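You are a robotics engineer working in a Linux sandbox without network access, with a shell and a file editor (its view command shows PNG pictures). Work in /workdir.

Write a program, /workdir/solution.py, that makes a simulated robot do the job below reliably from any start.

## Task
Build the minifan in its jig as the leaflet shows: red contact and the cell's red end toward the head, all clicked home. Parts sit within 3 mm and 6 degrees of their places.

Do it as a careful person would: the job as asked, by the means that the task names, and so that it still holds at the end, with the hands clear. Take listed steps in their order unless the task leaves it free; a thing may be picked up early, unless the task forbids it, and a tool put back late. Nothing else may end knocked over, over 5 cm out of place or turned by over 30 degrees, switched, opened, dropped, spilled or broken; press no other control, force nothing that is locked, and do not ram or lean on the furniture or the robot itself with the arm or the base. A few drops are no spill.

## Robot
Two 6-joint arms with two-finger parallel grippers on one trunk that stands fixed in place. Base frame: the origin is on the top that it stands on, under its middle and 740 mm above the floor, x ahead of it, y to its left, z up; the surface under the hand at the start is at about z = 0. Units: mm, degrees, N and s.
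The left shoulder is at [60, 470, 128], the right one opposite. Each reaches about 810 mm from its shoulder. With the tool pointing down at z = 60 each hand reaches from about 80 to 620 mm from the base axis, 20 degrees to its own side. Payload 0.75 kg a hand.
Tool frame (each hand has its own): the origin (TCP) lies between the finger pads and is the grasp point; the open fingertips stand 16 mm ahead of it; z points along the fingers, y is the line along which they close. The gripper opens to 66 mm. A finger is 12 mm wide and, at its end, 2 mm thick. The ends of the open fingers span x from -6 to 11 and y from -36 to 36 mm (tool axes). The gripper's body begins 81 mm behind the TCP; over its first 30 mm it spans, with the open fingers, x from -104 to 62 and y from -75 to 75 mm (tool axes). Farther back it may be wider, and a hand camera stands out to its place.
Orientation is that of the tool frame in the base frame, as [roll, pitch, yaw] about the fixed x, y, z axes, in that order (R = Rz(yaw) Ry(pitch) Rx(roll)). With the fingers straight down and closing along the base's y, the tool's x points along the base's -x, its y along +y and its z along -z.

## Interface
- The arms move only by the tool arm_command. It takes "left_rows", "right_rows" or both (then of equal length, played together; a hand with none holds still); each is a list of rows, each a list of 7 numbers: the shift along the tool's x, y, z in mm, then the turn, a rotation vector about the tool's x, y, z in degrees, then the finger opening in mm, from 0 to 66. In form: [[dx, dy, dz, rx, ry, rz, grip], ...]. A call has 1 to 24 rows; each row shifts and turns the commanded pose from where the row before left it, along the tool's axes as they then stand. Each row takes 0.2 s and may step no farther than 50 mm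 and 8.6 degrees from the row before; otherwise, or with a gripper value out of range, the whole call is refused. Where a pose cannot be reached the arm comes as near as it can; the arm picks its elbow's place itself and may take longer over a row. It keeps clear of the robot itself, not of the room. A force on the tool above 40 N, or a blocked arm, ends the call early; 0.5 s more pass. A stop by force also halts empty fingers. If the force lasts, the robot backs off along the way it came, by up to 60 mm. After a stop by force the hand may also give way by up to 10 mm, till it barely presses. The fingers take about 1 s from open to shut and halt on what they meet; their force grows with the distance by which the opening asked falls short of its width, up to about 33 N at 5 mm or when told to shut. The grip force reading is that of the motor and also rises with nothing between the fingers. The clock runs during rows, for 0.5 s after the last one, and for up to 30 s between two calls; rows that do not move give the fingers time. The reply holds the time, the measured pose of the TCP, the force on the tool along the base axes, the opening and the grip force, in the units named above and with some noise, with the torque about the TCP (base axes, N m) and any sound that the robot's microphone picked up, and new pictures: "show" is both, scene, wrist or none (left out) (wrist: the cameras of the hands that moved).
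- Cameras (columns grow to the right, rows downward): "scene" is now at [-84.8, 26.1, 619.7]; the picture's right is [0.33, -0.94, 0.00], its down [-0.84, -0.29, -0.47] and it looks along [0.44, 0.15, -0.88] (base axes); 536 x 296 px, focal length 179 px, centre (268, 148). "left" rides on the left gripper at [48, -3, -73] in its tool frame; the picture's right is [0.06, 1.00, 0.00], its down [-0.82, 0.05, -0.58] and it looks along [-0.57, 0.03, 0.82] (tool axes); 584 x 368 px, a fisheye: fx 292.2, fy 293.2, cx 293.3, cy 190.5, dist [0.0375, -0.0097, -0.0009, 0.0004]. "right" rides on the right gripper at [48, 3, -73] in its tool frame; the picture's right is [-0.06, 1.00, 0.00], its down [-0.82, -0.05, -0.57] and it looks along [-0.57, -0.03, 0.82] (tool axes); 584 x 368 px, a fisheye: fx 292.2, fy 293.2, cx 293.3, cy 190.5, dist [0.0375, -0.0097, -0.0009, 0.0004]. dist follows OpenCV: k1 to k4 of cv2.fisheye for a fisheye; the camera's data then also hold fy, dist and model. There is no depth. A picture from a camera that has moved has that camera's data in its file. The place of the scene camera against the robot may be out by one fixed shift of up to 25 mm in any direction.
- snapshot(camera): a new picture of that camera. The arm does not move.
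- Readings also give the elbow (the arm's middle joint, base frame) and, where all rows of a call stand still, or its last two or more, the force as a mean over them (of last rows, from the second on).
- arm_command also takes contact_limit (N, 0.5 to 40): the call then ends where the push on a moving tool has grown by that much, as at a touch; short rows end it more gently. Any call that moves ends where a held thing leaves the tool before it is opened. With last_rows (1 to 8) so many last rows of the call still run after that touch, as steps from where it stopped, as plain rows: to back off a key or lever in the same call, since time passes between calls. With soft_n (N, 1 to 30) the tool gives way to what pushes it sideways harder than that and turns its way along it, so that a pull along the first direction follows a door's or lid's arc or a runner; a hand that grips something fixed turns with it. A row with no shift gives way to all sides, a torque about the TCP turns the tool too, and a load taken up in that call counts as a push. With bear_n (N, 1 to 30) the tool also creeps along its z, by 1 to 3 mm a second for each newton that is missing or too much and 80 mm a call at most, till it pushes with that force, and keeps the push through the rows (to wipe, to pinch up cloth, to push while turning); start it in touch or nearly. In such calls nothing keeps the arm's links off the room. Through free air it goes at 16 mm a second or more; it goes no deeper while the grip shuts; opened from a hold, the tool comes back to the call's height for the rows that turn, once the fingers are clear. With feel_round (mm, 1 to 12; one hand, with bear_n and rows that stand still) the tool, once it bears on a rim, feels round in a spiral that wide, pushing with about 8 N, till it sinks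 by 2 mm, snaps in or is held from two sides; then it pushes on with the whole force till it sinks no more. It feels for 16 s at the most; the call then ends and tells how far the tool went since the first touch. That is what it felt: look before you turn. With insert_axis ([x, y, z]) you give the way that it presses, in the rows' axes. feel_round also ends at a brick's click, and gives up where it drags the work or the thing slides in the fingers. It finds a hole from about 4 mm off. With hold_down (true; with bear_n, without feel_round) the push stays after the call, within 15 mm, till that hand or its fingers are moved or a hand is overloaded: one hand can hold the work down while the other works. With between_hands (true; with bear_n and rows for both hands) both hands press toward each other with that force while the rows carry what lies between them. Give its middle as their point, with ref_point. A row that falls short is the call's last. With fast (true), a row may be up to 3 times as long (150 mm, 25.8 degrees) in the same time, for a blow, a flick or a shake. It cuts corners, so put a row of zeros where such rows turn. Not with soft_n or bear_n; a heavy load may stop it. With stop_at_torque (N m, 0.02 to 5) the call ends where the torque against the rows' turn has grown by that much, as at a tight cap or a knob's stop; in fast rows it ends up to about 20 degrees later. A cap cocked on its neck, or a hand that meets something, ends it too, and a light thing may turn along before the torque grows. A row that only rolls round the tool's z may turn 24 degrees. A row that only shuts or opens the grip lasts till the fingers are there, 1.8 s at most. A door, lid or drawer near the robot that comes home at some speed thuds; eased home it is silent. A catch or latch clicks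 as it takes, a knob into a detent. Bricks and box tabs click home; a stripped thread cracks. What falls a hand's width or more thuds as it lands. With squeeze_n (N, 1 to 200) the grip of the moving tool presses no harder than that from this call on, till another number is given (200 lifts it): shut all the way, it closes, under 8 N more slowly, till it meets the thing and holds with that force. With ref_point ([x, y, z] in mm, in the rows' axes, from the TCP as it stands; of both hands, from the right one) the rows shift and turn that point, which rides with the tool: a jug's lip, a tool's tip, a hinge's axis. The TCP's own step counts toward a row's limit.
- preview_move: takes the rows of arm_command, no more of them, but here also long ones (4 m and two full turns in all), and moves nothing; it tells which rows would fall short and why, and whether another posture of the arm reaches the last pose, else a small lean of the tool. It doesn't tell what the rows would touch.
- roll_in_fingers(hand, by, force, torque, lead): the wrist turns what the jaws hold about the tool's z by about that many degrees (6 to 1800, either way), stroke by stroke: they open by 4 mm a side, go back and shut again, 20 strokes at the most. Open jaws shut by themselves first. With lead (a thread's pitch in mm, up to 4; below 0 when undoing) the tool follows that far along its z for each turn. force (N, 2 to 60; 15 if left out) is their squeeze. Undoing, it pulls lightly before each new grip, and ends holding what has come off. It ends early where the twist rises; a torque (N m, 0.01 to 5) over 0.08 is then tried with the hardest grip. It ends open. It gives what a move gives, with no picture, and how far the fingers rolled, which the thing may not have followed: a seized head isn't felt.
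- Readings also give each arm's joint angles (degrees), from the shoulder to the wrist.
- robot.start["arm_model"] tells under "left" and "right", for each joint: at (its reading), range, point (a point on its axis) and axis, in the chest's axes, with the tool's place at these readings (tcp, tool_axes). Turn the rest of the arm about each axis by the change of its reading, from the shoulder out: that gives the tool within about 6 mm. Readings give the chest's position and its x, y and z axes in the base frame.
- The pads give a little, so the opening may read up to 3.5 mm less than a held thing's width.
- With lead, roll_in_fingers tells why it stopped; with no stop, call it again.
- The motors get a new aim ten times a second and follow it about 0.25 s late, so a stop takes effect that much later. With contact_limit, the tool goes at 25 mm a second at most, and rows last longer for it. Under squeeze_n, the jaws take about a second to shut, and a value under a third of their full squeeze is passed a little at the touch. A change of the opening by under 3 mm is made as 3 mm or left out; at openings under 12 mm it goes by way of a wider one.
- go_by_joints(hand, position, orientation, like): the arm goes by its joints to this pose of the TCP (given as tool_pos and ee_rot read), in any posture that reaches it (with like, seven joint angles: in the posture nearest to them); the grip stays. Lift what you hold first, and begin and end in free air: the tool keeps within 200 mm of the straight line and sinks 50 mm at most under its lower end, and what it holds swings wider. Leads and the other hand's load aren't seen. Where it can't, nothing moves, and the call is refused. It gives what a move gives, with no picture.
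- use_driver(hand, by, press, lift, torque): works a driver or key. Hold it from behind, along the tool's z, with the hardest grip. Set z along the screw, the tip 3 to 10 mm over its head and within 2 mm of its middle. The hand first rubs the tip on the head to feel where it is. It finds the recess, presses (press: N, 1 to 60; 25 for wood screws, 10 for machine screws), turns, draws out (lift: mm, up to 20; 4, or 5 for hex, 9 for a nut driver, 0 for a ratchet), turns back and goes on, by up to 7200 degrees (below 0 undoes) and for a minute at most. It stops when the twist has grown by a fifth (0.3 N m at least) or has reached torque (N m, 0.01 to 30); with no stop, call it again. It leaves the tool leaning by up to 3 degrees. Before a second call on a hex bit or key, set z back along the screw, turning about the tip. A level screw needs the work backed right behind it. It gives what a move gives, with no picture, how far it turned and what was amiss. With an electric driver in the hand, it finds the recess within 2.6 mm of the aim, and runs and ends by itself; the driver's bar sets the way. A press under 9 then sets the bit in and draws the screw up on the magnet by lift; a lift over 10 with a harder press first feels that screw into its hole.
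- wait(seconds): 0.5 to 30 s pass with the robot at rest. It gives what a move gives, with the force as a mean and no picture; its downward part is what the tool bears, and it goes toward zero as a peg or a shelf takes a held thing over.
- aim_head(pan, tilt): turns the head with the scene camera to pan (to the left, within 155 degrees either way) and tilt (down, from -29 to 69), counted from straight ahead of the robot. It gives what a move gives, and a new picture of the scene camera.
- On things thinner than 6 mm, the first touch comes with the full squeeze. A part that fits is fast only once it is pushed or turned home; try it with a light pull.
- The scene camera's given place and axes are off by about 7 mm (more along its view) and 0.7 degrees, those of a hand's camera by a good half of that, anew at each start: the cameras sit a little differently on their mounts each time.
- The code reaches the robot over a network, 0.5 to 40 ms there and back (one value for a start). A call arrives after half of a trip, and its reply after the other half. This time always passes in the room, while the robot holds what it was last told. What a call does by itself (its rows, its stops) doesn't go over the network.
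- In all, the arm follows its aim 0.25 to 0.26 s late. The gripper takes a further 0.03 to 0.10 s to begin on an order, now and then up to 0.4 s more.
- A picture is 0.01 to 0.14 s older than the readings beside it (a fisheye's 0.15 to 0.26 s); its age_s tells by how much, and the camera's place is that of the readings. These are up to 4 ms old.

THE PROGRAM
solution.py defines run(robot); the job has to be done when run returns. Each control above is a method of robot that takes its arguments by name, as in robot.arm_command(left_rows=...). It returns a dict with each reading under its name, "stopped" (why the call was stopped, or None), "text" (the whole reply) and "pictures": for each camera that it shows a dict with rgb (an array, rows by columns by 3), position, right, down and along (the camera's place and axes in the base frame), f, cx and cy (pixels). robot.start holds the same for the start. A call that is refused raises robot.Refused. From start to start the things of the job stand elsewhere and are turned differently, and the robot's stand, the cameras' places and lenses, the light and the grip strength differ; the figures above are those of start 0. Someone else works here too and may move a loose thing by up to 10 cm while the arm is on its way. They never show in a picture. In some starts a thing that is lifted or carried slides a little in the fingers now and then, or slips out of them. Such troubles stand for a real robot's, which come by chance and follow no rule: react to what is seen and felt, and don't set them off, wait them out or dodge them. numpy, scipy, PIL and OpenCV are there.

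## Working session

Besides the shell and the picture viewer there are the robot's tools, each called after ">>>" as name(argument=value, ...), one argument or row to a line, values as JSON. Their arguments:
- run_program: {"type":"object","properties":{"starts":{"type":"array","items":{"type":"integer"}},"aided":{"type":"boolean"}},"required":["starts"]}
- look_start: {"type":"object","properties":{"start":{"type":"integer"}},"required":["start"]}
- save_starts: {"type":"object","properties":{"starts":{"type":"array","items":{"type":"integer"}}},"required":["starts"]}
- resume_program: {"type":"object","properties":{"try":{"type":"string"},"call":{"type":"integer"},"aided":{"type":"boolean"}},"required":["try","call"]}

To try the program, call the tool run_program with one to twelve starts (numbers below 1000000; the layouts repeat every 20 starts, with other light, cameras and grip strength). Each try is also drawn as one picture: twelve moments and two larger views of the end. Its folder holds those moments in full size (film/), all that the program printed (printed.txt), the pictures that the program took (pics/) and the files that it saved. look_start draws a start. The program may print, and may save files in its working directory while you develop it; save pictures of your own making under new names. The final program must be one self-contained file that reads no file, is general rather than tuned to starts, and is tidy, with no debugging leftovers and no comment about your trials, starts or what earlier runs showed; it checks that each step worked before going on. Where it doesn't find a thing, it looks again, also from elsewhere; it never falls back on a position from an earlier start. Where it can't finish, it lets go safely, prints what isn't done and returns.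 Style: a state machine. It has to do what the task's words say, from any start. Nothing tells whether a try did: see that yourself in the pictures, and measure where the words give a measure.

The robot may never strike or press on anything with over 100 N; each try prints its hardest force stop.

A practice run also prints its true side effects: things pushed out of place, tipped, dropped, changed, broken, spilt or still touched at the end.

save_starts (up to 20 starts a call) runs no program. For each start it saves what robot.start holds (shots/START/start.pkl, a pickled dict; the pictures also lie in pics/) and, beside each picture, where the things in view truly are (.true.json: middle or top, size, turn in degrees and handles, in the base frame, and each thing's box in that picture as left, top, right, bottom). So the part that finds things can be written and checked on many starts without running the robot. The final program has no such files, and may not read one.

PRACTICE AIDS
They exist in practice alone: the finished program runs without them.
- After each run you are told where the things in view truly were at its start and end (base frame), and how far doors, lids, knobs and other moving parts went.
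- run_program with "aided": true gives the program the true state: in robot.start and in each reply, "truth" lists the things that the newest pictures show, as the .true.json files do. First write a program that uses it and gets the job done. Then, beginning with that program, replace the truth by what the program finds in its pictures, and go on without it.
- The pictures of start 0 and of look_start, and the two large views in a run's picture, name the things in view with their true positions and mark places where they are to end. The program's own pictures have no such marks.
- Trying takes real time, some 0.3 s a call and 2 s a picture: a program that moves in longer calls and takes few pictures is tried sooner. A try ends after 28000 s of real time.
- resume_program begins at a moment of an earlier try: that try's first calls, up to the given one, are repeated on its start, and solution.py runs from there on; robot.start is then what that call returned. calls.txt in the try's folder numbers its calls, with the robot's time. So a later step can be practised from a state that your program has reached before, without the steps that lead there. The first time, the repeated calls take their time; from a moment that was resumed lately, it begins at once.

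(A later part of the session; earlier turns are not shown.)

```bash
cd /workdir; cat src/d_arm.py src/f_plan.py
```

```text
# ---------------------------------------------------------------- the arms

class Chain:
    """The kinematics of one arm in the base frame, as its motors read them."""

    JOINTS = [0, 1, 3, 4, 5, 6]

    def __init__(self, model, chest):
        self.rest = np.array(model["at"])[self.JOINTS]
        self.limits = np.array(model["range"])[self.JOINTS]
        self.points = np.array(model["point"])[self.JOINTS] + chest
        axes = np.array(model["axis"])[self.JOINTS]
        self.axes = axes / np.linalg.norm(axes, axis=1, keepdims=True)
        self.tool = pose(np.array(model["tcp"]) + chest)
        self.tool[:3, :3] = Rotation.from_matrix(np.array(model["tool_axes"]).T).as_matrix()

    def forward(self, q):
        """The tool's pose, and its shift and turn (base axes) for a degree of each joint."""
        turns = Rotation.from_rotvec(self.axes * (q - self.rest)[:, None], degrees=True).as_matrix()
        T, axes, points = np.eye(4), np.zeros((6, 3)), np.zeros((6, 3))
        for k, turn in enumerate(turns):
            axes[k], points[k] = T[:3, :3] @ self.axes[k], apply(T, self.points[k])
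            T[:3, :3] = T[:3, :3] @ turn
            T[:3, 3] = points[k] - T[:3, :3] @ self.points[k]
        T = T @ self.tool
        return T, np.c_[np.radians(np.cross(axes, T[:3, 3] - points)), axes].T

    def solve(self, goal, q):
        """The joints near q that come closest to a pose, and by how much they miss it."""
        for _ in range(40):
            T, jacobian = self.forward(q)
            miss = difference(goal, T)
            if norm(miss) < 1e-3:
                break
            step = np.linalg.solve(jacobian.T @ jacobian + 1e-3 * np.eye(6), jacobian.T @ miss)
            q = q + step / max(1, np.abs(step).max() / 20)
            q[:5] = np.clip(q[:5], *self.limits[:5].T)
        return q, norm(miss)


class Calibration:
    """Where a hand truly is in the jig's frame, learnt from its pictures by a Kalman filter.

    The state holds the error of the jig's pose, the joints' zero errors, the error of the
    hand's mount and a small local error that is forgotten as the hand moves on.
    """

    SPREAD = np.r_[30, 30, 4, 0.5, 0.5, 4, 1, 1.5, 1.5, 3, 3, 3,
                   1.5, 1.5, 1.5, 0.5, 0.5, 0.5, 0.3, 0.3, 0.3, 0.15, 0.15, 0.15]

    def __init__(self, chain, jig):
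        self.chain, self.jig = chain, jig
        self.state, self.cover = np.zeros(24), np.diag(self.SPREAD ** 2)

    def frames(self, state):
        return twist(state[:6]) @ inv(self.jig), twist(state[12:18]) @ twist(state[18:])

    def hand(self, q, state=None):
        state = self.state if state is None else state
        base, mount = self.frames(state)
        return base @ self.chain.forward(q + state[6:12])[0] @ mount

    def joints(self, hand, q):
        base, mount = self.frames(self.state)
        q, miss = self.chain.solve(inv(base) @ hand @ inv(mount), q + self.state[6:12])
        return q - self.state[6:12], miss

    def forget(self, distance):
        kept = np.ones(24)
        kept[18:] = np.exp(-distance / 40)
        self.state = self.state * kept
        self.cover = self.cover * np.outer(kept, kept) + np.diag((1 - kept ** 2) * self.SPREAD ** 2)

    def loosen(self):
        """Allows for the shell having shifted in the jig under a push."""
        self.cover[[0, 1, 5], [0, 1, 5]] += np.square(SHELL_PLAY)

    def doubt(self, q):
        """A root of the covariance of the hand's pose, and the state's gain for it."""
        back = inv(self.hand(q))
        slopes = np.stack([untwist(back @ self.hand(q, self.state + d))
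                           for d in 0.01 * np.eye(24)], 1) / 0.01
        root = np.linalg.cholesky(slopes @ self.cover @ slopes.T)
        return root, self.cover @ slopes.T @ np.linalg.inv(root).T

    def learn(self, gain, found, cover):
        self.state = self.state + gain @ found
        self.cover = self.cover - gain @ (np.eye(6) - cover) @ gain.T


class Arm:
    """One arm, moved in the jig's frame with its joints' sag and friction made up for."""

    STIFFNESS = np.radians([600, 320, 380, 70, 75, 30])       # N m a degree
    FRICTION = np.array([0.1, 0.8, 0.3, 0.1, 0.2, 0.1])       # degrees of lag, at first guess
    SCATTER = np.array([0.05, 0.2, 0.2, 0.15, 0.2, 0.2])      # how that lag varies between moves
    DEAD = np.array([0.02, 0.08, 0.06, 0.06, 0.06, 0.15])     # moves that are not worth making

    def __init__(self, robot, side):
        start = robot.start
        self.robot, self.side = robot, side
        self.sign = 1 if side == "left" else -1
        self.chain = Chain(start["arm_model"][side], np.array(start["chest position"]))
        self.calibration = Calibration(self.chain, pose((0, 0, BOARD_TOP)))
        self.read(start)
        self.command, self.opening = self.tool, 66.0
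        self.way = np.zeros(6)
        self.lag = np.c_[np.zeros(6), self.FRICTION]
        self.lag_cover = np.array([np.diag([f + 0.2, 0.4 * f]) ** 2 for f in self.FRICTION])
        picture = start["pictures"][side]
        self.lenses = {shrink: Lens(picture, shrink) for shrink in (1, 2)}
        self.camera = inv(self.tool) @ camera_pose(picture)
        self.snapped = False

    @property
    def hand(self):
        return self.calibration.hand(self.q)

    def read(self, reply):
        self.tool = pose(reply[self.side + "_tool_pos"], reply[self.side + "_ee_rot"])
        angles = np.array(reply[self.side + "_joint angles"])[Chain.JOINTS]
        self.q = self.chain.solve(self.tool, angles)[0]
        self.gap = reply[self.side + "_finger_gap"]

    def send(self, rows, **options):
        before = self.tool
        reply = self.robot.arm_command(**{self.side + "_rows": rows}, **options)
        self.read(reply)
        self.calibration.forget(norm(untwist(inv(before) @ self.tool) * (1, 1, 1, 2, 2, 2)))
        self.snapped |= "snap" in str(reply.get("heard"))
        if reply["stopped"] or "out of reach" in reply["text"]:
            self.command = self.tool
            raise Stopped(reply["stopped"] or "out of reach")
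        return reply

    def play(self, poses, still=0, **options):
        """Commands the tool through poses in the base frame, then lets it rest for some rows."""
        steps = []
        for goal in poses:
            count = int(max(np.linalg.norm(untwist(inv(self.command) @ goal).reshape(2, 3), axis=1)
                            / (45, 8))) + 1
            for left in range(count, 0, -1):
                steps.append(untwist(inv(self.command) @ goal) / left)
                self.command = self.command @ twist(steps[-1])
        rows = [[*map(float, step), self.opening] for step in steps + [np.zeros(6)] * still]
        for first in range(0, len(rows), 24):
            reply = self.send(rows[first:first + 24], **options)
        return reply

    def picture(self):
        return self.play([], 1, show="wrist")["pictures"][self.side]["rgb"]

    def open(self, opening):
        self.opening = float(opening)
        self.play([], 2)

    def aim(self, q, push=0.0):
        """The command that brings the joints to q and has them push down with a force."""
        load = self.chain.forward(q)[1][2] * -push / np.radians(1000) / self.STIFFNESS
        need = q + load - self.q
        self.way = np.where(np.abs(need) > self.DEAD, np.sign(need), self.way)
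        return self.chain.forward(q + load + self.lag[:, 0] + self.way * self.lag[:, 1])[0]

    def learn_lag(self, q, moved):
        for k, cover in enumerate(self.lag_cover):
            drift = self.FRICTION[k] * min(moved, 300) / 600
            cover[0, 0] += (0.5 * self.SCATTER[k]) ** 2 + drift ** 2
            slope = np.array([1, self.way[k]])
            gain = cover @ slope / (slope @ cover @ slope + self.SCATTER[k] ** 2)
            self.lag[k] += gain * np.clip(q[k] - self.q[k], -2, 2)
            cover -= np.outer(gain, slope @ cover)
        self.lag[:, 1] = np.clip(self.lag[:, 1], 0.3 * self.FRICTION, 2 * self.FRICTION)

    def outward(self, place):
        """The level direction from the shoulder to a place in the jig's frame."""
        way = place[:2, 3] - apply(inv(self.calibration.jig), self.chain.points[1])[:2]
        return way / norm(way)

    def posture(self, hand):
        """The joints for a pose of the hand, with its roll in range, or None."""
        seed = np.array([40, 20, 80, 0, 70, 0.0])
        turn = yaw_of(hand @ inv(self.calibration.hand(seed)))
        seed[5] = turn * np.sign(self.chain.axes[5, 2])
        q, miss = self.calibration.joints(hand, seed)
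        q[5] = wrap(q[5])
        return q if miss < 0.1 else None

    def in_reach(self, hand):
        """A pose, drawn toward the shoulder if the arm would be stretched out there."""
        for _ in range(30):
            q = self.posture(hand)
            if q is not None and q[2] > 25:
                break
            hand = pose((*(-5 * self.outward(hand)), 0)) @ hand
        return hand

    def move(self, goal, speed=150):
        """Takes the hand straight to a pose through free air, at a speed in mm a second."""
        start, first = self.hand, self.q
        last = self.posture(goal)
        if last is None:
            raise Stopped("out of reach")
        distance = norm(goal[:3, 3] - start[:3, 3])
        count = int(max(distance / speed / 0.2, np.abs(last - first)[3:].max() / 7)) + 1
        poses = []
        for share in np.linspace(0, 1, count + 1)[1:]:
            q = first + share * (last - first)
            between = self.calibration.hand(q)
            between[:3, 3] = start[:3, 3] + share * (goal[:3, 3] - start[:3, 3])
            poses.append(self.aim(self.calibration.joints(between, q)[0]))
        self.play(poses)
        self.learn_lag(last, distance)

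    def nudge(self, goal, pivot, weights, push=0.0):
        """One small correction toward a pose; the stiffest joints are asked the least."""
        hand = self.hand @ pose(pivot)
        jacobian = np.stack([difference(self.calibration.hand(self.q + d) @ pose(pivot), hand)
                             for d in 0.01 * np.eye(6)], 1) / 0.01 * weights[:, None]
        miss = difference(goal @ pose(pivot), hand) * weights
        effort = np.diag([2, 3, 2, 0.7, 0.7, 0.3]) ** 2
        q = self.q + np.linalg.solve(jacobian.T @ jacobian + effort, jacobian.T @ miss)
        self.play([self.aim(q, push)])
        return q

    def ease(self):
        """Stops pushing, without moving."""
        self.play([self.chain.forward(self.q + self.lag[:, 0])[0]])

    def settle(self, goal, pivot, across, height, tries=14):
        """Corrects the hand until a point that it carries is within limits of where it belongs."""
        limits = np.array([across, across, height, 1.0, 1.0, 1.0])
        for done in range(tries + 1):
            miss = difference(goal @ pose(pivot), self.hand @ pose(pivot)) / limits
            if max(norm(miss[:2]), *np.abs(miss[2:])) < 1 + done / 16:
                return True
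            if done < tries:
                self.learn_lag(self.nudge(goal, pivot, 3 / limits), 0)
        return False


# ---------------------------------------------------------------- choosing grasps

FINGERTIP = np.array([3.25, 0, 16])
FINGER_EDGE = np.array([-1.5, 0, 16])     # the lowest edge of a leaning fingertip
LEANS = (10, 15, 20, 25, 30)
AWKWARD = 6.5


def leaning(point, azimuth, lean):
    """The hand with its fingertips at a point, leaning so that the camera looks down on them."""
    return pose(point, (180, -lean, azimuth)) @ pose(-FINGERTIP)


def raised(T, height):
    return pose((0, 0, height)) @ T


def strain(arm, hand):
    """How near its limits an arm comes at a pose and above it; infinite if too near."""
    low, high = arm.posture(hand), arm.posture(raised(hand, 50))
    if low is None or high is None or high[2] < 20:
        return np.inf
    if abs(low[5]) > 165 or abs(low[3]) > 80 or not 25 < low[4] < 120:
        return np.inf
    return (max(70 - low[2], 0) / 15) ** 2 + max(abs(low[5]) - 145, 0) / 10 + abs(low[3]) / 40


def finger_points(gap):
    """Points all over the ends of both fingers and the underside of the gripper's body."""
    points = [(x, y, -81) for x in (-104, -50, 0, 62) for y in (-75, 0, 75)]
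    for back in (0, 3, 6, 10, 15, 22, 30, 40):
        for x in np.linspace(-1.5 - 0.39 * back, 8 + 0.2 * back, 3):
            for y in (gap / 2, gap / 2 + 2 + 0.41 * back):
                points += [(x, y, 16 - back), (x, -y, 16 - back)]
    return np.array(points)


def distance(points, bodies):
    """About how far the nearest of some points is from bodies, each given as (solids, pose)."""
    least = np.inf
    for solids, T in bodies:
        for solid in solids:
            local = apply(inv(T @ solid.at), points)
            gaps = (local @ solid.normals.T - solid.offsets).max(1)
            if solid.radius:
                gaps = np.maximum(gaps, np.hypot(local[:, 0], local[:, 1]) - solid.radius)
            for x, y, radius in solid.bores:
                gaps = np.maximum(gaps, radius - np.hypot(local[:, 0] - x, local[:, 1] - y))
            least = min(least, gaps.min())
    return least


@dataclass
class Plan:
    """Which hand takes a part, how it holds it, and where it takes it."""

    cost: float
    arm: Arm
    part: Part
    azimuth: float
    lean: float
    goal: np.ndarray
    final: bool = False     # whether the goal is the part's seat, or a spot on the board

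    @property
    def grasp(self):
        return leaning(self.part.grip, self.azimuth, self.lean)

    @property
    def mouth(self):
        """How far above the goal the part may first meet something."""
        return self.part.mouth if self.final else 3

    @property
    def bottom(self):
        """A part that stops this near its goal has arrived, and has only slid in the fingers."""
        return min(self.part.mouth - 2, 4) if self.final else 9


def grasps(arm, part, place, obstacles, choice=None):
    """The cost of each grasp, by azimuth and lean, in which an arm can hold a part at a place."""
    costs = {}
    for azimuth, lean in choice or product(range(0, 360, 15 if part.any_side else 180), LEANS):
        hand = place @ leaning(part.grip, azimuth, lean)
        if hand[:2, 0] @ arm.outward(place) > -0.3 and (cost := strain(arm, hand)) < np.inf:
            room = distance(apply(hand, finger_points(part.width + 10)), obstacles)
            costs[azimuth, lean] = cost + abs(lean - 15) / 20 + 2 * max(2 - room, 0)
    return costs


def best_plan(arms, part, place, goals, obstacles):
    """The easiest way to take a part from a place to one of some goals, or None."""
    plans = []
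    for arm in arms:
        taking = grasps(arm, part, place, obstacles)
        for goal in goals if taking else ():
            swing = abs(wrap(yaw_of(goal) - yaw_of(place))) / 100
            plans += [Plan(taking[key] + cost + swing, arm, part, *key, goal)
                      for key, cost in grasps(arm, part, goal, obstacles).items() if key in taking]
    return min(plans, key=lambda plan: plan.cost, default=None)


def free_spots(part, yaws, obstacles):
    """Places on the board beside the fan where a part can be put down, the nearest first."""
    spots = [pose((x, y, 0), (0, 0, yaw)) for y in (70, -70, 110, -110, 160, -160, 220, -220)
             for x in range(-185, 40, 45) for yaw in yaws]
    return [spot for spot in spots if distance(apply(spot, part.outline), obstacles) > 14
            and all(on_board(point, 3) for point in apply(spot, part.outline))]


def plan_move(arms, part, place, obstacles):
    """The plan that takes a part to its seat or, if that is awkward, to a better place first."""
    plan = best_plan(arms, part, place, seats(part), obstacles)
    if plan is not None:
        plan.final = True
        if plan.cost < AWKWARD:
            return plan
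    least = np.inf if plan is None else plan.cost - 2
    for spot in free_spots(part, {0, round(yaw_of(place) / 60) * 30}, obstacles)[:16]:
        first = best_plan(arms, part, place, [spot], obstacles)
        second = first and best_plan(arms, part, spot, seats(part), obstacles)
        if second and second.cost < AWKWARD and first.cost + second.cost < least:
            plan, least = first, first.cost + second.cost
    return plan


def plan_put_down(plan, obstacles):
    """The plan that puts a held part down on the board, or None."""
    key = plan.azimuth, plan.lean
    spots = free_spots(plan.part, [yaw_of(plan.goal)], obstacles)[:16]
    costs = [grasps(plan.arm, plan.part, spot, obstacles, [key]).get(key, np.inf) for spot in spots]
    if min(costs, default=np.inf) == np.inf:
        return None
    return replace(plan, goal=spots[np.argmin(costs)], final=False)


def centred(part, held):
    """A part's pose in the hand once the fingers have drawn it into their middle."""
    if not part.any_side:
        turn = Rotation.align_vectors([(0, np.sign(held[1, 1]), 0)], [held[:3, 1]])[0]
        pivot = pose(apply(held, part.grip))
        held = pivot @ twist(np.r_[0, 0, 0, turn.as_rotvec(degrees=True)]) @ inv(pivot) @ held
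    return pose((0, -apply(held, part.grip)[1], 0)) @ held


def seats(part):
    """The poses in which a part is home: more than one if it looks the same when turned."""
    step = part.period if part.period > 60 else 360
    return [pose(part.seat, (0, 0, yaw)) for yaw in np.arange(0, 360, step)]


def at_home(place, seat):
    """Whether a place is within the job's limits of a seat; nothing can lie below its seat."""
    miss = difference(place, seat)
    return norm([*miss[:2], max(miss[2], 0)]) < 3 and norm(miss[3:]) < 6


def nearest_twin(part, place, old):
    """Of the places in which a part looks the same, the one that is turned the least from old."""
    turn = yaw_of(inv(place) @ old)
    return place @ turned(turn - wrap(turn, part.period) if part.period else turn)
```

```bash
cd /workdir; cat src/g_task.py
```

```text
# ---------------------------------------------------------------- the job

CARRY_HEIGHT = 60           # clear of the tallest thing on the board
SUNK = 2.5                  # a part this near its seat is past the rim
SPLAYED = 2.1               # contacts whose tops are this much too far apart are not both upright
PATIENCE = 10               # setbacks that one part may cause
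HELD_DOUBT = (0.4, 0.3, 0.2, 0.3, 0.3, 0.5)
SLID_DOUBT = (0.7, 0.4, 3, 0.3, 4, 0.7)
SEATED_DOUBT = (1, 1, 1.5, 2, 2, 2)
PARKED = np.array([25.0, -25, 105, 0, 100, 25])
FIRST_LOOKOUTS = [(290, 130), (290, 280), (380, 130), (200, 130), (380, 300), (290, 0)]
LOOKOUTS = [(-130, 200), (-50, 200), (-160, 60), (-50, 320), (-200, 320), (-50, 60), (-230, 170)]
PROBES = [(0, 0), (0, 0), (-0.8, 0), (0, 0), (0.8, 0), (0, 0.8), (0, -0.8), (-1.5, 0), (1.5, 0)]


class Job:
    """The state machine: each state does one step, checks it, and returns the next state."""

    def __init__(self, robot):
        self.arms = [Arm(robot, side) for side in ("left", "right")]
        self.todo = list(KIT)
        self.places = {}        # where the parts lie or sit, in the jig's frame
        self.held = None        # the pose of the current part in the hand
        self.origin = None      # where it was picked up
        self.lost = False       # whether it has just gone missing near the hand
        self.jig_found = False
        self.arm = self.plan = None
        self.setbacks = self.jams = 0

    def run(self):
        state = self.find_jig
        while state:
            try:
                state = state()
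            except Stopped as reason:
                state = self.set_back(reason)

    # ---- what is known

    @property
    def part(self):
        return self.todo[0]

    @property
    def fitted(self):
        return [part for part in KIT if part not in self.todo]

    @property
    def offset(self):
        """How far the held part is from its goal, along the jig's axes."""
        return (self.arm.hand @ self.held)[:3, 3] - self.plan.goal[:3, 3]

    @property
    def height(self):
        return self.offset[2]

    def holding(self):
        return self.arm.opening == 0 and abs(self.arm.gap + 1 - self.part.width) < 3.5

    def obstacles(self):
        parts = [(part.solids, place) for part, place in self.places.items() if part is not self.part]
        return [(BOARD[1:], np.eye(4)), (SHELL, np.eye(4))] + parts

    def lose_track(self, reason):
        """Something has moved, so the places of all loose parts are in doubt."""
        for part in self.todo:
            self.places.pop(part, None)
        self.lost = True
        raise Stopped(reason)

    def lookouts(self):
        """The arms and places to look for a part from, the likeliest first."""
        arms = sorted(self.arms, key=lambda arm: arm is not self.arm)
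        x, y = self.arm.hand[:2, 3]
        nearby = [(self.arm, x - 70, y), (self.arm, x, y)] if self.lost else []
        shift = 12 * (self.setbacks % 4)
        return nearby + [(arm, x + shift, (y - shift) * arm.sign)
                         for places in (LOOKOUTS[:2], LOOKOUTS[2:]) for arm in arms for x, y in places]

    # ---- common moves

    def view(self):
        return View(self.arm, self.places)

    def take_turn(self, arm):
        if self.arm not in (None, arm):
            self.park()
        self.arm = arm

    def park(self):
        self.travel(self.arm.calibration.hand(PARKED))

    def travel(self, goal):
        """Takes the hand up, across and down to a pose, clear of all that is on the board."""
        arm, last = self.arm, self.arm.hand
        least = CARRY_HEIGHT + (0 if self.held is None else self.part.grip[2])
        above = [arm.in_reach(raised(hand, max(least - apply(hand, FINGERTIP)[2], 0)))
                 for hand in (last, goal)]
        for stop in above + [goal]:
            if norm(difference(stop, last)) > 2:
                arm.move(stop)
            last = stop

    def over_goal(self, height):
        """The hand with its part above the goal; after a jam it tries a little to one side."""
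        aside = PROBES[self.jams % len(PROBES)] if height > SUNK else (0, 0)
        return pose((*aside, height)) @ self.plan.goal @ inv(self.held)

    def bear(self, depth, push, shift=0):
        """Lets the held part sink by up to some depth, pushing with a force if it cannot."""
        limits = np.array([0.4, 0.4, 1, 1, 1, 1])
        goal = pose((shift, 0, 0)) @ self.over_goal(self.height - depth)
        self.arm.nudge(goal, self.held[:3, 3], 3 / limits, push)

    def push_home(self, depth, forces):
        for force in forces:
            if not self.arm.snapped:
                self.bear(depth, force)
        self.arm.ease()

    def look_at_held(self):
        """Measures the part in the hand; only a wide part shows how far it has slid or tipped."""
        part, arm = self.part, self.arm
        if not self.holding():
            raise Stopped(f"the {part.name} has left the hand")
        view = self.view()
        held = view.measure(part, self.held, HELD_DOUBT, self.fitted, held=True).place
        loose = view.check(part, arm.hand @ self.held, SLID_DOUBT, CLOSE, self.plan.azimuth)
        slide = difference(loose.place, arm.hand @ self.held)
        if loose.depth_doubt < 0.45 and (abs(slide[2]) > 1.8 or norm(slide[3:5]) > 3):
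            held = inv(arm.hand) @ loose.place
        self.held = nearest_twin(part, held, self.held)

    # ---- states

    def find_jig(self):
        for self.arm in self.arms:
            self.park()
        for arm in reversed(self.arms):
            self.take_turn(arm)
            for x, y in FIRST_LOOKOUTS:
                self.travel(inv(arm.calibration.jig) @ pose((x, y * arm.sign, 230), (180, 0, 180)))
                view = self.view()
                if view.find_fingers() and view.find_jig():
                    break
            else:
                print("The jig is not to be seen.")
                return self.give_up
        self.jig_found = True
        return self.find_part

    def find_part(self):
        for arm, x, y in self.lookouts():
            if self.part not in self.places:
                self.take_turn(arm)
                self.travel(arm.in_reach(pose((x, y, 190), (180, 0, 180))))
                view = self.view()
                view.measure(fitted=self.fitted, stages=COARSE)
                view.search([part for part in self.todo if part not in self.places])
        self.lost = False
        if self.part not in self.places:
            raise Stopped(f"the {self.part.name} is not to be seen")
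        return self.choose_grasp

    def choose_grasp(self):
        self.plan = plan_move(self.arms, self.part, self.places[self.part], self.obstacles())
        if self.plan is None:
            self.lose_track(f"the {self.part.name} seems to be out of reach")
        self.take_turn(self.plan.arm)
        return self.approach

    def approach(self):
        part, place = self.part, self.places[self.part]
        self.arm.opening = 66.0
        self.travel(self.arm.in_reach(raised(place @ self.plan.grasp, 65)))
        if not self.view().recognise(part, self.todo, self.fitted):
            self.lose_track(f"the {part.name} is not where it was")
        self.places[part] = nearest_twin(part, self.places[part], place)
        shift = difference(self.places[part], place)
        if norm(shift[:2]) < 15 and abs(shift[5]) < 15:
            return self.pick
        return self.set_back(f"the {part.name} lies otherwise than it seemed", self.choose_grasp)

    def pick(self):
        part, arm, grasp = self.part, self.arm, self.plan.grasp
        in_fan = self.places[part][2, 3] > 1
        arm.opening = part.width + (10.0 if in_fan else 14.0)
        for height in (part.top - part.grip[2] + 8, 1.5):
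            goal = raised(self.places[part] @ grasp, height)
            arm.move(goal, 50)
            arm.settle(goal, FINGERTIP, 2, 3, 3)
            sight = self.view().measure(part, self.places[part], LYING_DOUBT, self.fitted)
            if sight.share < 0.45:
                self.lose_track(f"the {part.name} is not between the fingers")
            self.places[part] = nearest_twin(part, sight.place, self.places[part])
        if not arm.settle(self.places[part] @ grasp, FINGERTIP, 1, 0.9):
            raise Stopped(f"the fingers do not come to rest round the {part.name}")
        arm.open(0)
        if not self.holding():
            self.lose_track(f"the fingers missed the {part.name}")
        self.origin, arm.snapped = self.places.pop(part), False
        self.held = centred(part, inv(arm.hand) @ self.origin)
        arm.move(raised(arm.hand, 12), 30)
        return self.carry

    def carry(self):
        self.travel(pose((-self.part.berth, 0, 0)) @ self.over_goal(self.plan.mouth + 14))
        return self.align

    def align(self):
        for height, across in ((7, 1.0), (3, 0.5)):
            self.look_at_held()
            self.arm.settle(self.over_goal(self.plan.mouth + height), self.held[:3, 3], across, 1.5)
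        return self.lower

    def lower(self):
        push = 0
        while self.height > SUNK and push <= 8 and not self.arm.snapped:
            before = self.height
            self.bear(min(3, before - 1), push)
            push = push + 2 if before - self.height < 0.4 else max(push - 2, 0)
        if self.arm.snapped or self.height <= max(SUNK, self.plan.bottom):
            return self.rock if self.part.flanked and self.plan.final else self.press
        self.jams += 1
        return self.set_back(f"the {self.part.name} does not go in", self.back_out)

    def back_out(self):
        """Lifts a jammed part for another try; every third time it is put down for a new grip."""
        self.arm.move(self.over_goal(self.plan.mouth + 8), 30)
        plan = plan_put_down(self.plan, self.obstacles()) if self.jams % 3 == 0 else None
        if plan is None:
            return self.align
        self.plan = plan
        return self.carry

    def rock(self):
        """Pushes the cell against each contact's foot, which stands a tipped one up again."""
        for way in (1, -1):
            for shift in range(2, 9, 2):
                self.bear(self.height - 1, 0, way * shift)
                if way * self.offset[0] > 1.2 and self.height < 4:
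                    break
        for _ in range(2):
            self.bear(self.height, 0)
        return self.press

    def press(self):
        clicks = self.part.clicks and self.plan.final
        self.push_home(0.5, range(3, 31, 3) if clicks else (2, 4, 6))
        return self.release

    def release(self):
        arm, part = self.arm, self.part
        arm.open(part.width + 9)
        self.held, self.places[part] = None, self.plan.goal
        arm.calibration.loosen()
        arm.move(raised(arm.hand, 22), 50)
        return self.press_on_top if part.clicks and self.plan.final and not arm.snapped else self.verify

    def press_on_top(self):
        """Pushes a part home with the fingertips, as the grip alone could not."""
        arm, part = self.arm, self.part
        touch = pose((0, 0, part.top))
        touch[:3, :3] = self.plan.grasp[:3, :3]
        self.held = inv(touch @ pose(-FINGER_EDGE))
        arm.open(0.55 * part.width)
        arm.move(self.over_goal(8), 30)
        arm.settle(self.over_goal(8), FINGER_EDGE, 1, 2)
        self.push_home(2, [0, 0, 0, *range(0, 37, 3)])
        self.held = None
        arm.move(raised(arm.hand, 15), 50)
        arm.open(part.width + 9)
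        return self.verify

    def verify(self):
        part, goal, view = self.part, self.plan.goal, self.view()
        sight = view.measure(part, goal, SEATED_DOUBT, self.fitted)
        if not self.plan.final:
            return self.choose_grasp
        place, seen = nearest_twin(part, sight.place, goal), sight.share > 0.3
        if not (self.arm.snapped if part.clicks else seen and at_home(place, goal)):
            if not seen:
                self.lose_track(f"the {part.name} is not in its place")
            self.places[part] = place
            return self.set_back(f"the {part.name} is not home", self.pick)
        if part.flanked and view.splay() > SPLAYED:
            return self.set_back("a contact leans", self.pick)
        self.todo.pop(0)
        self.setbacks = self.jams = 0
        return self.find_part if self.todo else self.finish

    def set_back(self, reason, remedy=None):
        print(f"Setback: {reason}.")
        self.setbacks += 1
        return (remedy or self.recover) if self.setbacks <= PATIENCE else self.give_up

    def recover(self):
        arm = self.arm
        if self.held is not None and self.holding():
            return self.release if arm.snapped else self.carry
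        fell_on_goal = self.held is not None and norm(self.offset[:2]) < 10
        self.lost |= self.held is not None
        self.held = None
        arm.open(min(max(arm.gap + 9, 20), 66))
        if fell_on_goal:
            return self.look_below
        return self.find_part if self.jig_found else self.find_jig

    def look_below(self):
        """Gets ready to see whether a part that has slipped out has fallen into its place."""
        self.places[self.part], self.lost = self.plan.goal, False
        self.arm.opening = self.part.width + 9.0
        self.arm.move(raised(self.plan.goal @ self.plan.grasp, self.plan.mouth + 20), 50)
        return self.verify

    def give_up(self):
        """Puts back what is in the hand, moves clear and says what is left to do."""
        with suppress(Stopped):
            if self.held is not None and self.holding():
                self.travel(raised(self.origin @ inv(self.held), 10))
                self.arm.move(self.origin @ inv(self.held), 15)
        with suppress(Stopped):
            self.held = None
            self.arm.open(min(self.arm.gap + 9, 66))
            self.park()
        print("Not fitted: " + ", ".join(part.name for part in self.todo) + ".")
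        return None

    def finish(self):
        with suppress(Stopped):
            self.park()
        print("The minifan is built.")
        return None


def run(robot):
    Job(robot).run()
```

```bash
cd /workdir; cat dev/hook.py; cat src/e_see.py; grep -h "splay" runs/025_*/log.txt | head -20
```

```text
# ======================= DEV HOOK =======================
import pickle, time, traceback, functools, os
np.set_printoptions(linewidth=220, suppress=True, precision=2)
LOG = []; LINES = []; FITS = []; STATE = {'t': 0, 'call': 0, 'pic': 0, 'job': None, 'truth': None}
def say(*a):
    LINES.append('%6.1f #%d ' % (STATE['t'], STATE['call']) + ' '.join(str(x) for x in a))
def overlay(fit, zoom=2):
    im = cv2.resize(fit.rgb[:, :, ::-1], None, fx=zoom, fy=zoom, interpolation=cv2.INTER_CUBIC)
    if not hasattr(fit, 'debug'): return im
    px, n, res, w, model, seen = fit.debug; k = fit.rgb.shape[1] / model.shape[1]
    for p, l in zip(px, fit.likeness):
        q = np.rint((p + .5) * k * zoom - .5).astype(int); cv2.circle(im, tuple(map(int, q)), 1, (0, 255, 0) if l > 0.6 else (0, 0, 255), -1)
    return im
class Spy:
    def __init__(s, robot): s.robot = robot; s.start = robot.start
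    def __getattr__(s, name):
        f = getattr(s.robot, name)
        if not callable(f) or name == 'Refused': return f
        def g(**k):
            r = f(**k); STATE['t'] = r.get('t', STATE['t']); STATE['call'] += 1
            if r.get('truth'): STATE['truth'] = r['truth']
            LOG.append((name, k, {a: b for a, b in r.items() if a != 'pictures'}))
            STATE['reply'] = r
            extra = {a: b for a, b in r.items() if a not in s.start and b and a != 'truth' and 'allow' not in a and 'mean' not in a}
            if r.get('stopped') or extra: say('   !!', r.get('stopped'), extra)
            return r
        return g
_fi = Fit.__init__
def _init(self, *a, **k): _fi(self, *a, **k); FITS.append(self); del FITS[:-3]
Fit.__init__ = _init
TRUE = {'motor': 'small motor', 'rotor': 'fan rotor', 'grille': 'fan grille', 'centre cap': 'grille centre cap', 'button': 'push button', 'red contact': 'red contact plate', 'black contact': 'black contact plate', 'cell': 'battery cell'}
def truth(part):
    T = {t['name']: t for t in STATE['truth'] or []}; t = T.get(TRUE.get(part.name, part.name)); b = T.get('minifan jig board')
    if b: STATE['Y'] = b['centre'][1]
    if not t or 'Y' not in STATE: return ''
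    return ' TRUE %s z%d yaw%d tilt%d' % ((np.array(t['centre'][:2]) - (447, STATE['Y'])).astype(int), t['foot_top_z'][0] - 21, t['yaw'] + 90, t['tilt'])
_ck = View.check
def _check(self, part, place, doubt=LYING_DOUBT, *a, **k):
    s = _ck(self, part, place, doubt, *a, **k)
    if doubt is SLID_DOUBT: say('      slid? %.2f/%d' % (s.share, s.points), FITS[-1].x, '%.2f' % s.depth_doubt)
    return s
View.check = _check
_be = Job.bear
def _bear(self, depth, push, shift=0):
    _be(self, depth, push, shift); say('      bear %.1f %d %.1f' % (depth, push, shift), 'off', difference(self.arm.hand @ self.held, self.plan.goal), 'F', np.array(STATE['reply'][self.arm.side + '_force']))
Job.bear = _bear
def leans():
    T = {t['name']: t for t in STATE['truth'] or []}
    return [T.get(n, {}).get('tilt') for n in ('red contact plate', 'black contact plate')]
_sp = View.splay
def _splay(self):
    s = _sp(self); say('   splay %.2f' % s, 'TRUE', leans()); return s
View.splay = _splay
_me = View.measure
VIEWS = []
def _measure(self, part=None, place=None, doubt=(), fitted=(), held=False, stages=CLOSE):
    import copy
    arm = self.arm; h0 = arm.hand
    VIEWS.append(dict(call=STATE['call'], side=arm.side, q=arm.q.copy(), gap=arm.gap, camera=arm.camera.copy(), state=arm.calibration.state.copy(), cover=arm.calibration.cover.copy(), jig=arm.calibration.jig.copy(),
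        places={p.name: T.copy() for p, T in self.places.items()}, part=part and part.name, place=place, doubt=doubt, fitted=[p.name for p in fitted], held=held, stages=stages))
    s = _me(self, part, place, doubt, fitted, held, stages); f = FITS[-1]
    first = part is not None
    t = f'   see jig {f.support(range(first, f.trusted))[1]:.2f}/{f.support(range(first, f.trusted))[0]} dhand {difference(arm.hand @ pose(FINGERTIP), h0 @ pose(FINGERTIP))}'
    if part: t += f' {part.name} {s.share:.2f}/{s.points} d {f.x[9:]} at {untwist((arm.hand if held else np.eye(4)) @ s.place)}'
    if part: t += truth(part)
    say(t); cv2.imwrite('v%04d.jpg' % STATE['call'], overlay(f), [cv2.IMWRITE_JPEG_QUALITY, 80])
    return s
View.measure = _measure
_se = View.search
def _search(self, parts):
    _se(self, parts); say('   search', {p.name: (self.places[p][:2, 3].round(1).tolist(), round(yaw_of(self.places[p]))) for p in parts if p in self.places})
View.search = _search
_st = Arm.settle
def _settle(self, goal, pivot, *a, **k):
    c = STATE['call']; m0 = difference(goal @ pose(pivot), self.hand @ pose(pivot)); ok = _st(self, goal, pivot, *a, **k)
    say('   settle', ok, STATE['call'] - c, m0, '->', difference(goal @ pose(pivot), self.hand @ pose(pivot))); return ok
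Arm.settle = _settle
_mv = Arm.move
def _move(self, goal, *a, **k):
    _mv(self, goal, *a, **k); say('   move', self.side, apply(goal, FINGERTIP), 'miss', difference(goal, self.hand), 'q', self.q.round(0))
Arm.move = _move
def _run(self):
    state = self.find_jig; STATE['job'] = self
    while state:
        say(state.__name__, self.todo[0].name if self.todo else '')
        try: state = state()
        except Stopped as reason:
            say('STOPPED', reason); state = self.set_back(reason)
Job.run = _run
def run(robot):
    try: Job(Spy(robot)).run()
    except Exception: say(traceback.format_exc()); print('CRASH')
    finally:
        open('log.txt', 'w').write('\n'.join(LINES) + '\n'); pickle.dump((LOG, VIEWS, {k: v for k, v in robot.start.items() if k != 'pictures'}), open('log.pkl', 'wb'))


# ---------------------------------------------------------------- looking

COARSE = ("wide", "wide", "wide", "near", "near", "fine")
CLOSE = ("wide", "near", "fine", "fine")
FINE = ("fine", "fine")
LYING_DOUBT = (4, 4, 0.1, 0.1, 0.1, 8)
UPRIGHT_DOUBT = (1, 0.5, 0.2, 0.3, 2, 1)


def finger_bodies(T, gap):
    return [(FINGERS[side], T @ pose((0, side * gap / 2, 0))) for side in (1, -1)]


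def patches(mask, least):
    count, labels, stats, _ = cv2.connectedComponentsWithStats(grown(mask, 1).astype(np.uint8))
    found = [mask & (labels == k) for k in range(1, count) if stats[k, cv2.CC_STAT_AREA] >= least]
    return [patch for patch in found if patch.sum() >= least]


def on_level(rays, camera, height):
    """Where rays (3 x ...) of a camera meet a level plane, and the area that each pixel covers."""
    rays = np.moveaxis(rays, 0, -1) @ camera[:3, :3].T
    reach = (camera[2, 3] - height) / np.maximum(-rays[..., 2], 0.05)
    return camera[:3, 3] + rays * reach[..., None], reach ** 3 / (camera[2, 3] - height)


class View:
    """One picture from a hand's camera, and what can be told from it."""

    def __init__(self, arm, places):
        self.arm, self.places = arm, places
        self.rgb = arm.picture()
        self.lens = arm.lenses[1]

    @property
    def camera(self):
        return self.arm.hand @ self.arm.camera

    def bodies(self, hand, parts, play=(0, 0, 0)):
        back = inv(hand @ self.arm.camera)
        return ([(BOARD, back @ pose((*play[:2], 0), (0, 0, play[2]))), (SHELL, back)]
                + [(part.solids, back @ self.places[part]) for part in parts]
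                + finger_bodies(inv(self.arm.camera), self.arm.gap))

    def fit(self, place, trusted, spread, stages):
        return Fit(self.rgb, self.arm.lenses, place, trusted, spread, self.camera[2, :3], stages)

    def find_fingers(self):
        """Measures where the camera sits on the hand."""
        back = inv(self.arm.camera)
        wall = ([box("wood", (-900, 900), (-900, 900), (300, 301))], np.eye(4))
        grey = np.minimum(self.rgb.max(-1, keepdims=True), 130).repeat(3, -1)

        def scene(x):
            return finger_bodies(back @ twist(x), self.arm.gap) + [wall]

        fit = Fit(grey, self.arm.lenses, scene, 2, (4, 4, 4, 0.5, 0.5, 0.5), np.array([0, 0, -1.0]),
                  COARSE + ("fine",))
        if min(fit.support(0)[1], fit.support(1)[1]) < 0.4:
            return False
        self.arm.camera = inv(back @ twist(fit.x))
        return True

    def find_jig(self):
        """Takes the largest teal patch for the shell, and checks that against the model."""
        self.arm.calibration = Calibration(self.arm.chain, pose((0, 0, BOARD_TOP)))
        spots, areas = on_level(self.lens.rays, self.camera, 5)
        teal = coloured(tones(blur(self.rgb.astype(np.float32), 1)), "teal")
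        teal &= self.lens.usable & (np.abs(spots[..., :2]).max(-1) < 700)
        patch = max(patches(teal, 500), key=np.sum, default=None)
        if patch is None:
            return False
        points = spots[patch][:, :2]
        middle = np.average(points, axis=0, weights=areas[patch])
        axis = np.linalg.eigh(np.cov(points.T, aweights=areas[patch]))[1][:, 1]
        middle = middle + axis * np.mean(np.percentile((points - middle) @ axis, (0.3, 99.7)))
        trials = []
        for way in (axis, -axis):
            yaw = np.degrees(np.arctan2(way[1], way[0]))
            jig = pose((*(middle + 62.6 * way), BOARD_TOP), (0, 0, yaw))
            self.arm.calibration = Calibration(self.arm.chain, jig)
            trials.append((self.measure(stages=COARSE).share, self.arm.calibration))
        share, self.arm.calibration = max(trials, key=lambda trial: trial[0])
        return share > 0.55

    def measure(self, part=None, place=None, doubt=(), fitted=(), held=False, stages=CLOSE):
        """Finds the hand against the jig and, if given, a part near where it is believed to be.

        A held part's place is counted in the hand's frame, any other's in the jig's.
        """
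        arm = self.arm
        hand, (root, gain) = arm.hand, arm.calibration.doubt(arm.q)
        others = sorted((p for p in self.places if p is not part), key=lambda p: p not in fitted)

        def part_place(x):
            return place @ pose(part.grip) @ twist(x[9:]) @ inv(pose(part.grip))

        def scene(x):
            now = hand @ twist(root @ x[:6])
            if part is None:
                return self.bodies(now, others, x[6:9])
            back = inv(arm.camera) if held else inv(now @ arm.camera)
            return [(part.solids, back @ part_place(x))] + self.bodies(now, others, x[6:9])

        first = part is not None
        trusted = first + 2 + sum(p in fitted for p in others)
        fit = self.fit(scene, trusted, np.r_[np.ones(6), SHELL_PLAY, doubt], stages)
        points, share = fit.support(range(first, trusted))
        if points > 30 and share > 0.4:
            arm.calibration.learn(gain, fit.x[:6], fit.cover[:6, :6])
        if part is None:
            return Sight(np.eye(4), points, share)
        return Sight(part_place(fit.x), *fit.support(0))

    def search(self, parts):
        """Looks over the board for parts whose places are not known, and notes those it finds."""
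        rgb, known = blur(self.rgb.astype(np.float32), 0.7), None
        for colour, (_, _, paints) in COLOURS.items():
            wanted = [part for part in parts if part.colour == colour]
            if not wanted:
                continue
            if known is None:
                bodies = self.bodies(self.arm.hand, self.places)
                known = Drawing(self.lens, bodies, self.camera[2, :3])
                seen = tones(rgb / colour_cast(known, rgb))
                clear = self.lens.usable & ~grown(known.body >= len(bodies) - 2, 5)
            free = clear & grown(known.body >= 0, 8) & ~grown(painted(known.paint, paints), 2)
            found = [self.identify(wanted, patch, free, clear)
                     for patch in patches(coloured(seen, colour) & free, 12)]
            for _, part, place in sorted(filter(None, found), key=lambda match: match[0]):
                self.places[part], known = nearest_twin(part, place, np.eye(4)), None

    def identify(self, parts, patch, free, clear):
        """The score, part and place that explain a patch of colour best, or None."""
        guesses = [(overlap, part, place) for part in parts
                   for overlap, place in self.guesses(part, patch, free, clear)]
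        matches = []
        for overlap, part, place in sorted(guesses, key=lambda guess: -guess[0])[:5]:
            sight = self.check(part, place)
            if sight.points >= 8 and sight.share > 0.5:
                matches.append((overlap * sight.share ** 2, part, sight.place))
        return max(matches, key=lambda match: match[0], default=None)

    def guesses(self, part, patch, free, clear):
        """The places at which a part would cover a patch of its colour best."""
        camera = self.camera

        def middle(mask):
            return on_level(self.lens.rays[:, mask].mean(1), camera, 10)[0] * (1, 1, 0)

        def drawn(place):
            drawing = Drawing(self.lens, [(part.solids, inv(camera) @ place)], camera[2, :3])
            mask = painted(drawing.paint, COLOURS[part.colour][2]) & free & (drawing.body == 0)
            return mask & ((drawing.light > 0.5) | ~painted(drawing.paint, ["steel"]))

        def in_full_view(place):
            pixels = self.lens.project(apply(inv(camera) @ place, part.outline))
            return sample(np.pad(clear, 1).astype(np.float32), pixels[None] + 1).mean() > 0.8

        aim, scored = middle(patch), []
        if not on_board(aim, 5) or norm(aim[:2] - camera[:2, 3]) > camera[2, 3]:
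            return []
        if not 0.3 < drawn(pose(aim)).sum() / patch.sum() < 4:
            return []
        for yaw in np.arange(0, part.period or 1, min(part.period / 6, 15) or 1):
            place = pose(aim, (0, 0, yaw))
            mask = drawn(place)
            if mask.any():
                place[:3, 3] += aim - middle(mask)
                mask = drawn(place)
            scored.append(((mask & patch).sum() / (mask | patch).sum(), place))
        return [(overlap, place) for k, (overlap, place) in enumerate(scored)
                if overlap >= max(0.33, scored[k - 1][0], scored[(k + 1) % len(scored)][0])
                and in_full_view(place)]

    def check(self, part, place, doubt=LYING_DOUBT, stages=("near",) + FINE, heading=0):
        """Fits one part alone; its doubt is counted along its own axes, turned by a heading."""
        back, pivot = inv(self.camera), pose(part.grip) @ turned(heading)
        rest = self.bodies(self.arm.hand, [other for other in self.places if other is not part])

        def moved(x):
            return place @ pivot @ twist(x) @ inv(pivot)

        fit = self.fit(lambda x: [(part.solids, back @ moved(x))] + rest, 1, doubt, stages)
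        return Sight(moved(fit.x), *fit.support(0), np.sqrt(fit.cover[2, 2]))

    def splay(self):
        """How much farther apart the tops of the two contacts are than their seats."""
        spread = 0
        for part, way in zip(CONTACTS, (1, -1)):
            half_tipped = pose(part.seat, (0, 4 * way, 0))
            sight = self.check(part, half_tipped, UPRIGHT_DOUBT, FINE)
            spread += way * (apply(sight.place, (0, 0, part.top))[0] - part.seat[0])
        return spread

    def recognise(self, part, loose, fitted):
        """Checks from close by that a part, not one like it, lies about where it was seen."""
        sight = self.measure(part, self.places[part], LYING_DOUBT, fitted, stages=COARSE)
        alike = [other for other in loose if other.colour == part.colour]
        earlier = {other: self.places.pop(other) for other in alike if other in self.places}
        self.search(alike)
        taken = any(norm(self.places[other][:2, 3] - sight.place[:2, 3]) < 15
                    for other in alike if other in self.places)
        if part not in self.places and (taken or sight.share < 0.6):
            return False
        earlier[part] = sight.place
        for other, place in earlier.items():
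            self.places.setdefault(other, place)
        if part.period == 360:
            ways = [self.check(part, self.places[part] @ turned(yaw)) for yaw in (0, 180)]
            self.places[part] = max(ways, key=lambda way: way.points * way.share).place
        return True


@dataclass
class Sight:
    """A fitted place, how many edge points of the picture bear it out, and their share."""

    place: np.ndarray
    points: int
    share: float
    depth_doubt: float = np.inf


def on_board(point, margin):
    return (BOARD_X[0] + margin < point[0] < BOARD_X[1] - margin
            and BOARD_Y[0] + margin < point[1] < BOARD_Y[1] - margin)
 775.6 #698    splay 0.81 TRUE [0, 0]
 802.0 #729    splay 1.09 TRUE [0, 0]
 711.2 #655    splay 0.86 TRUE [0, 0]
```

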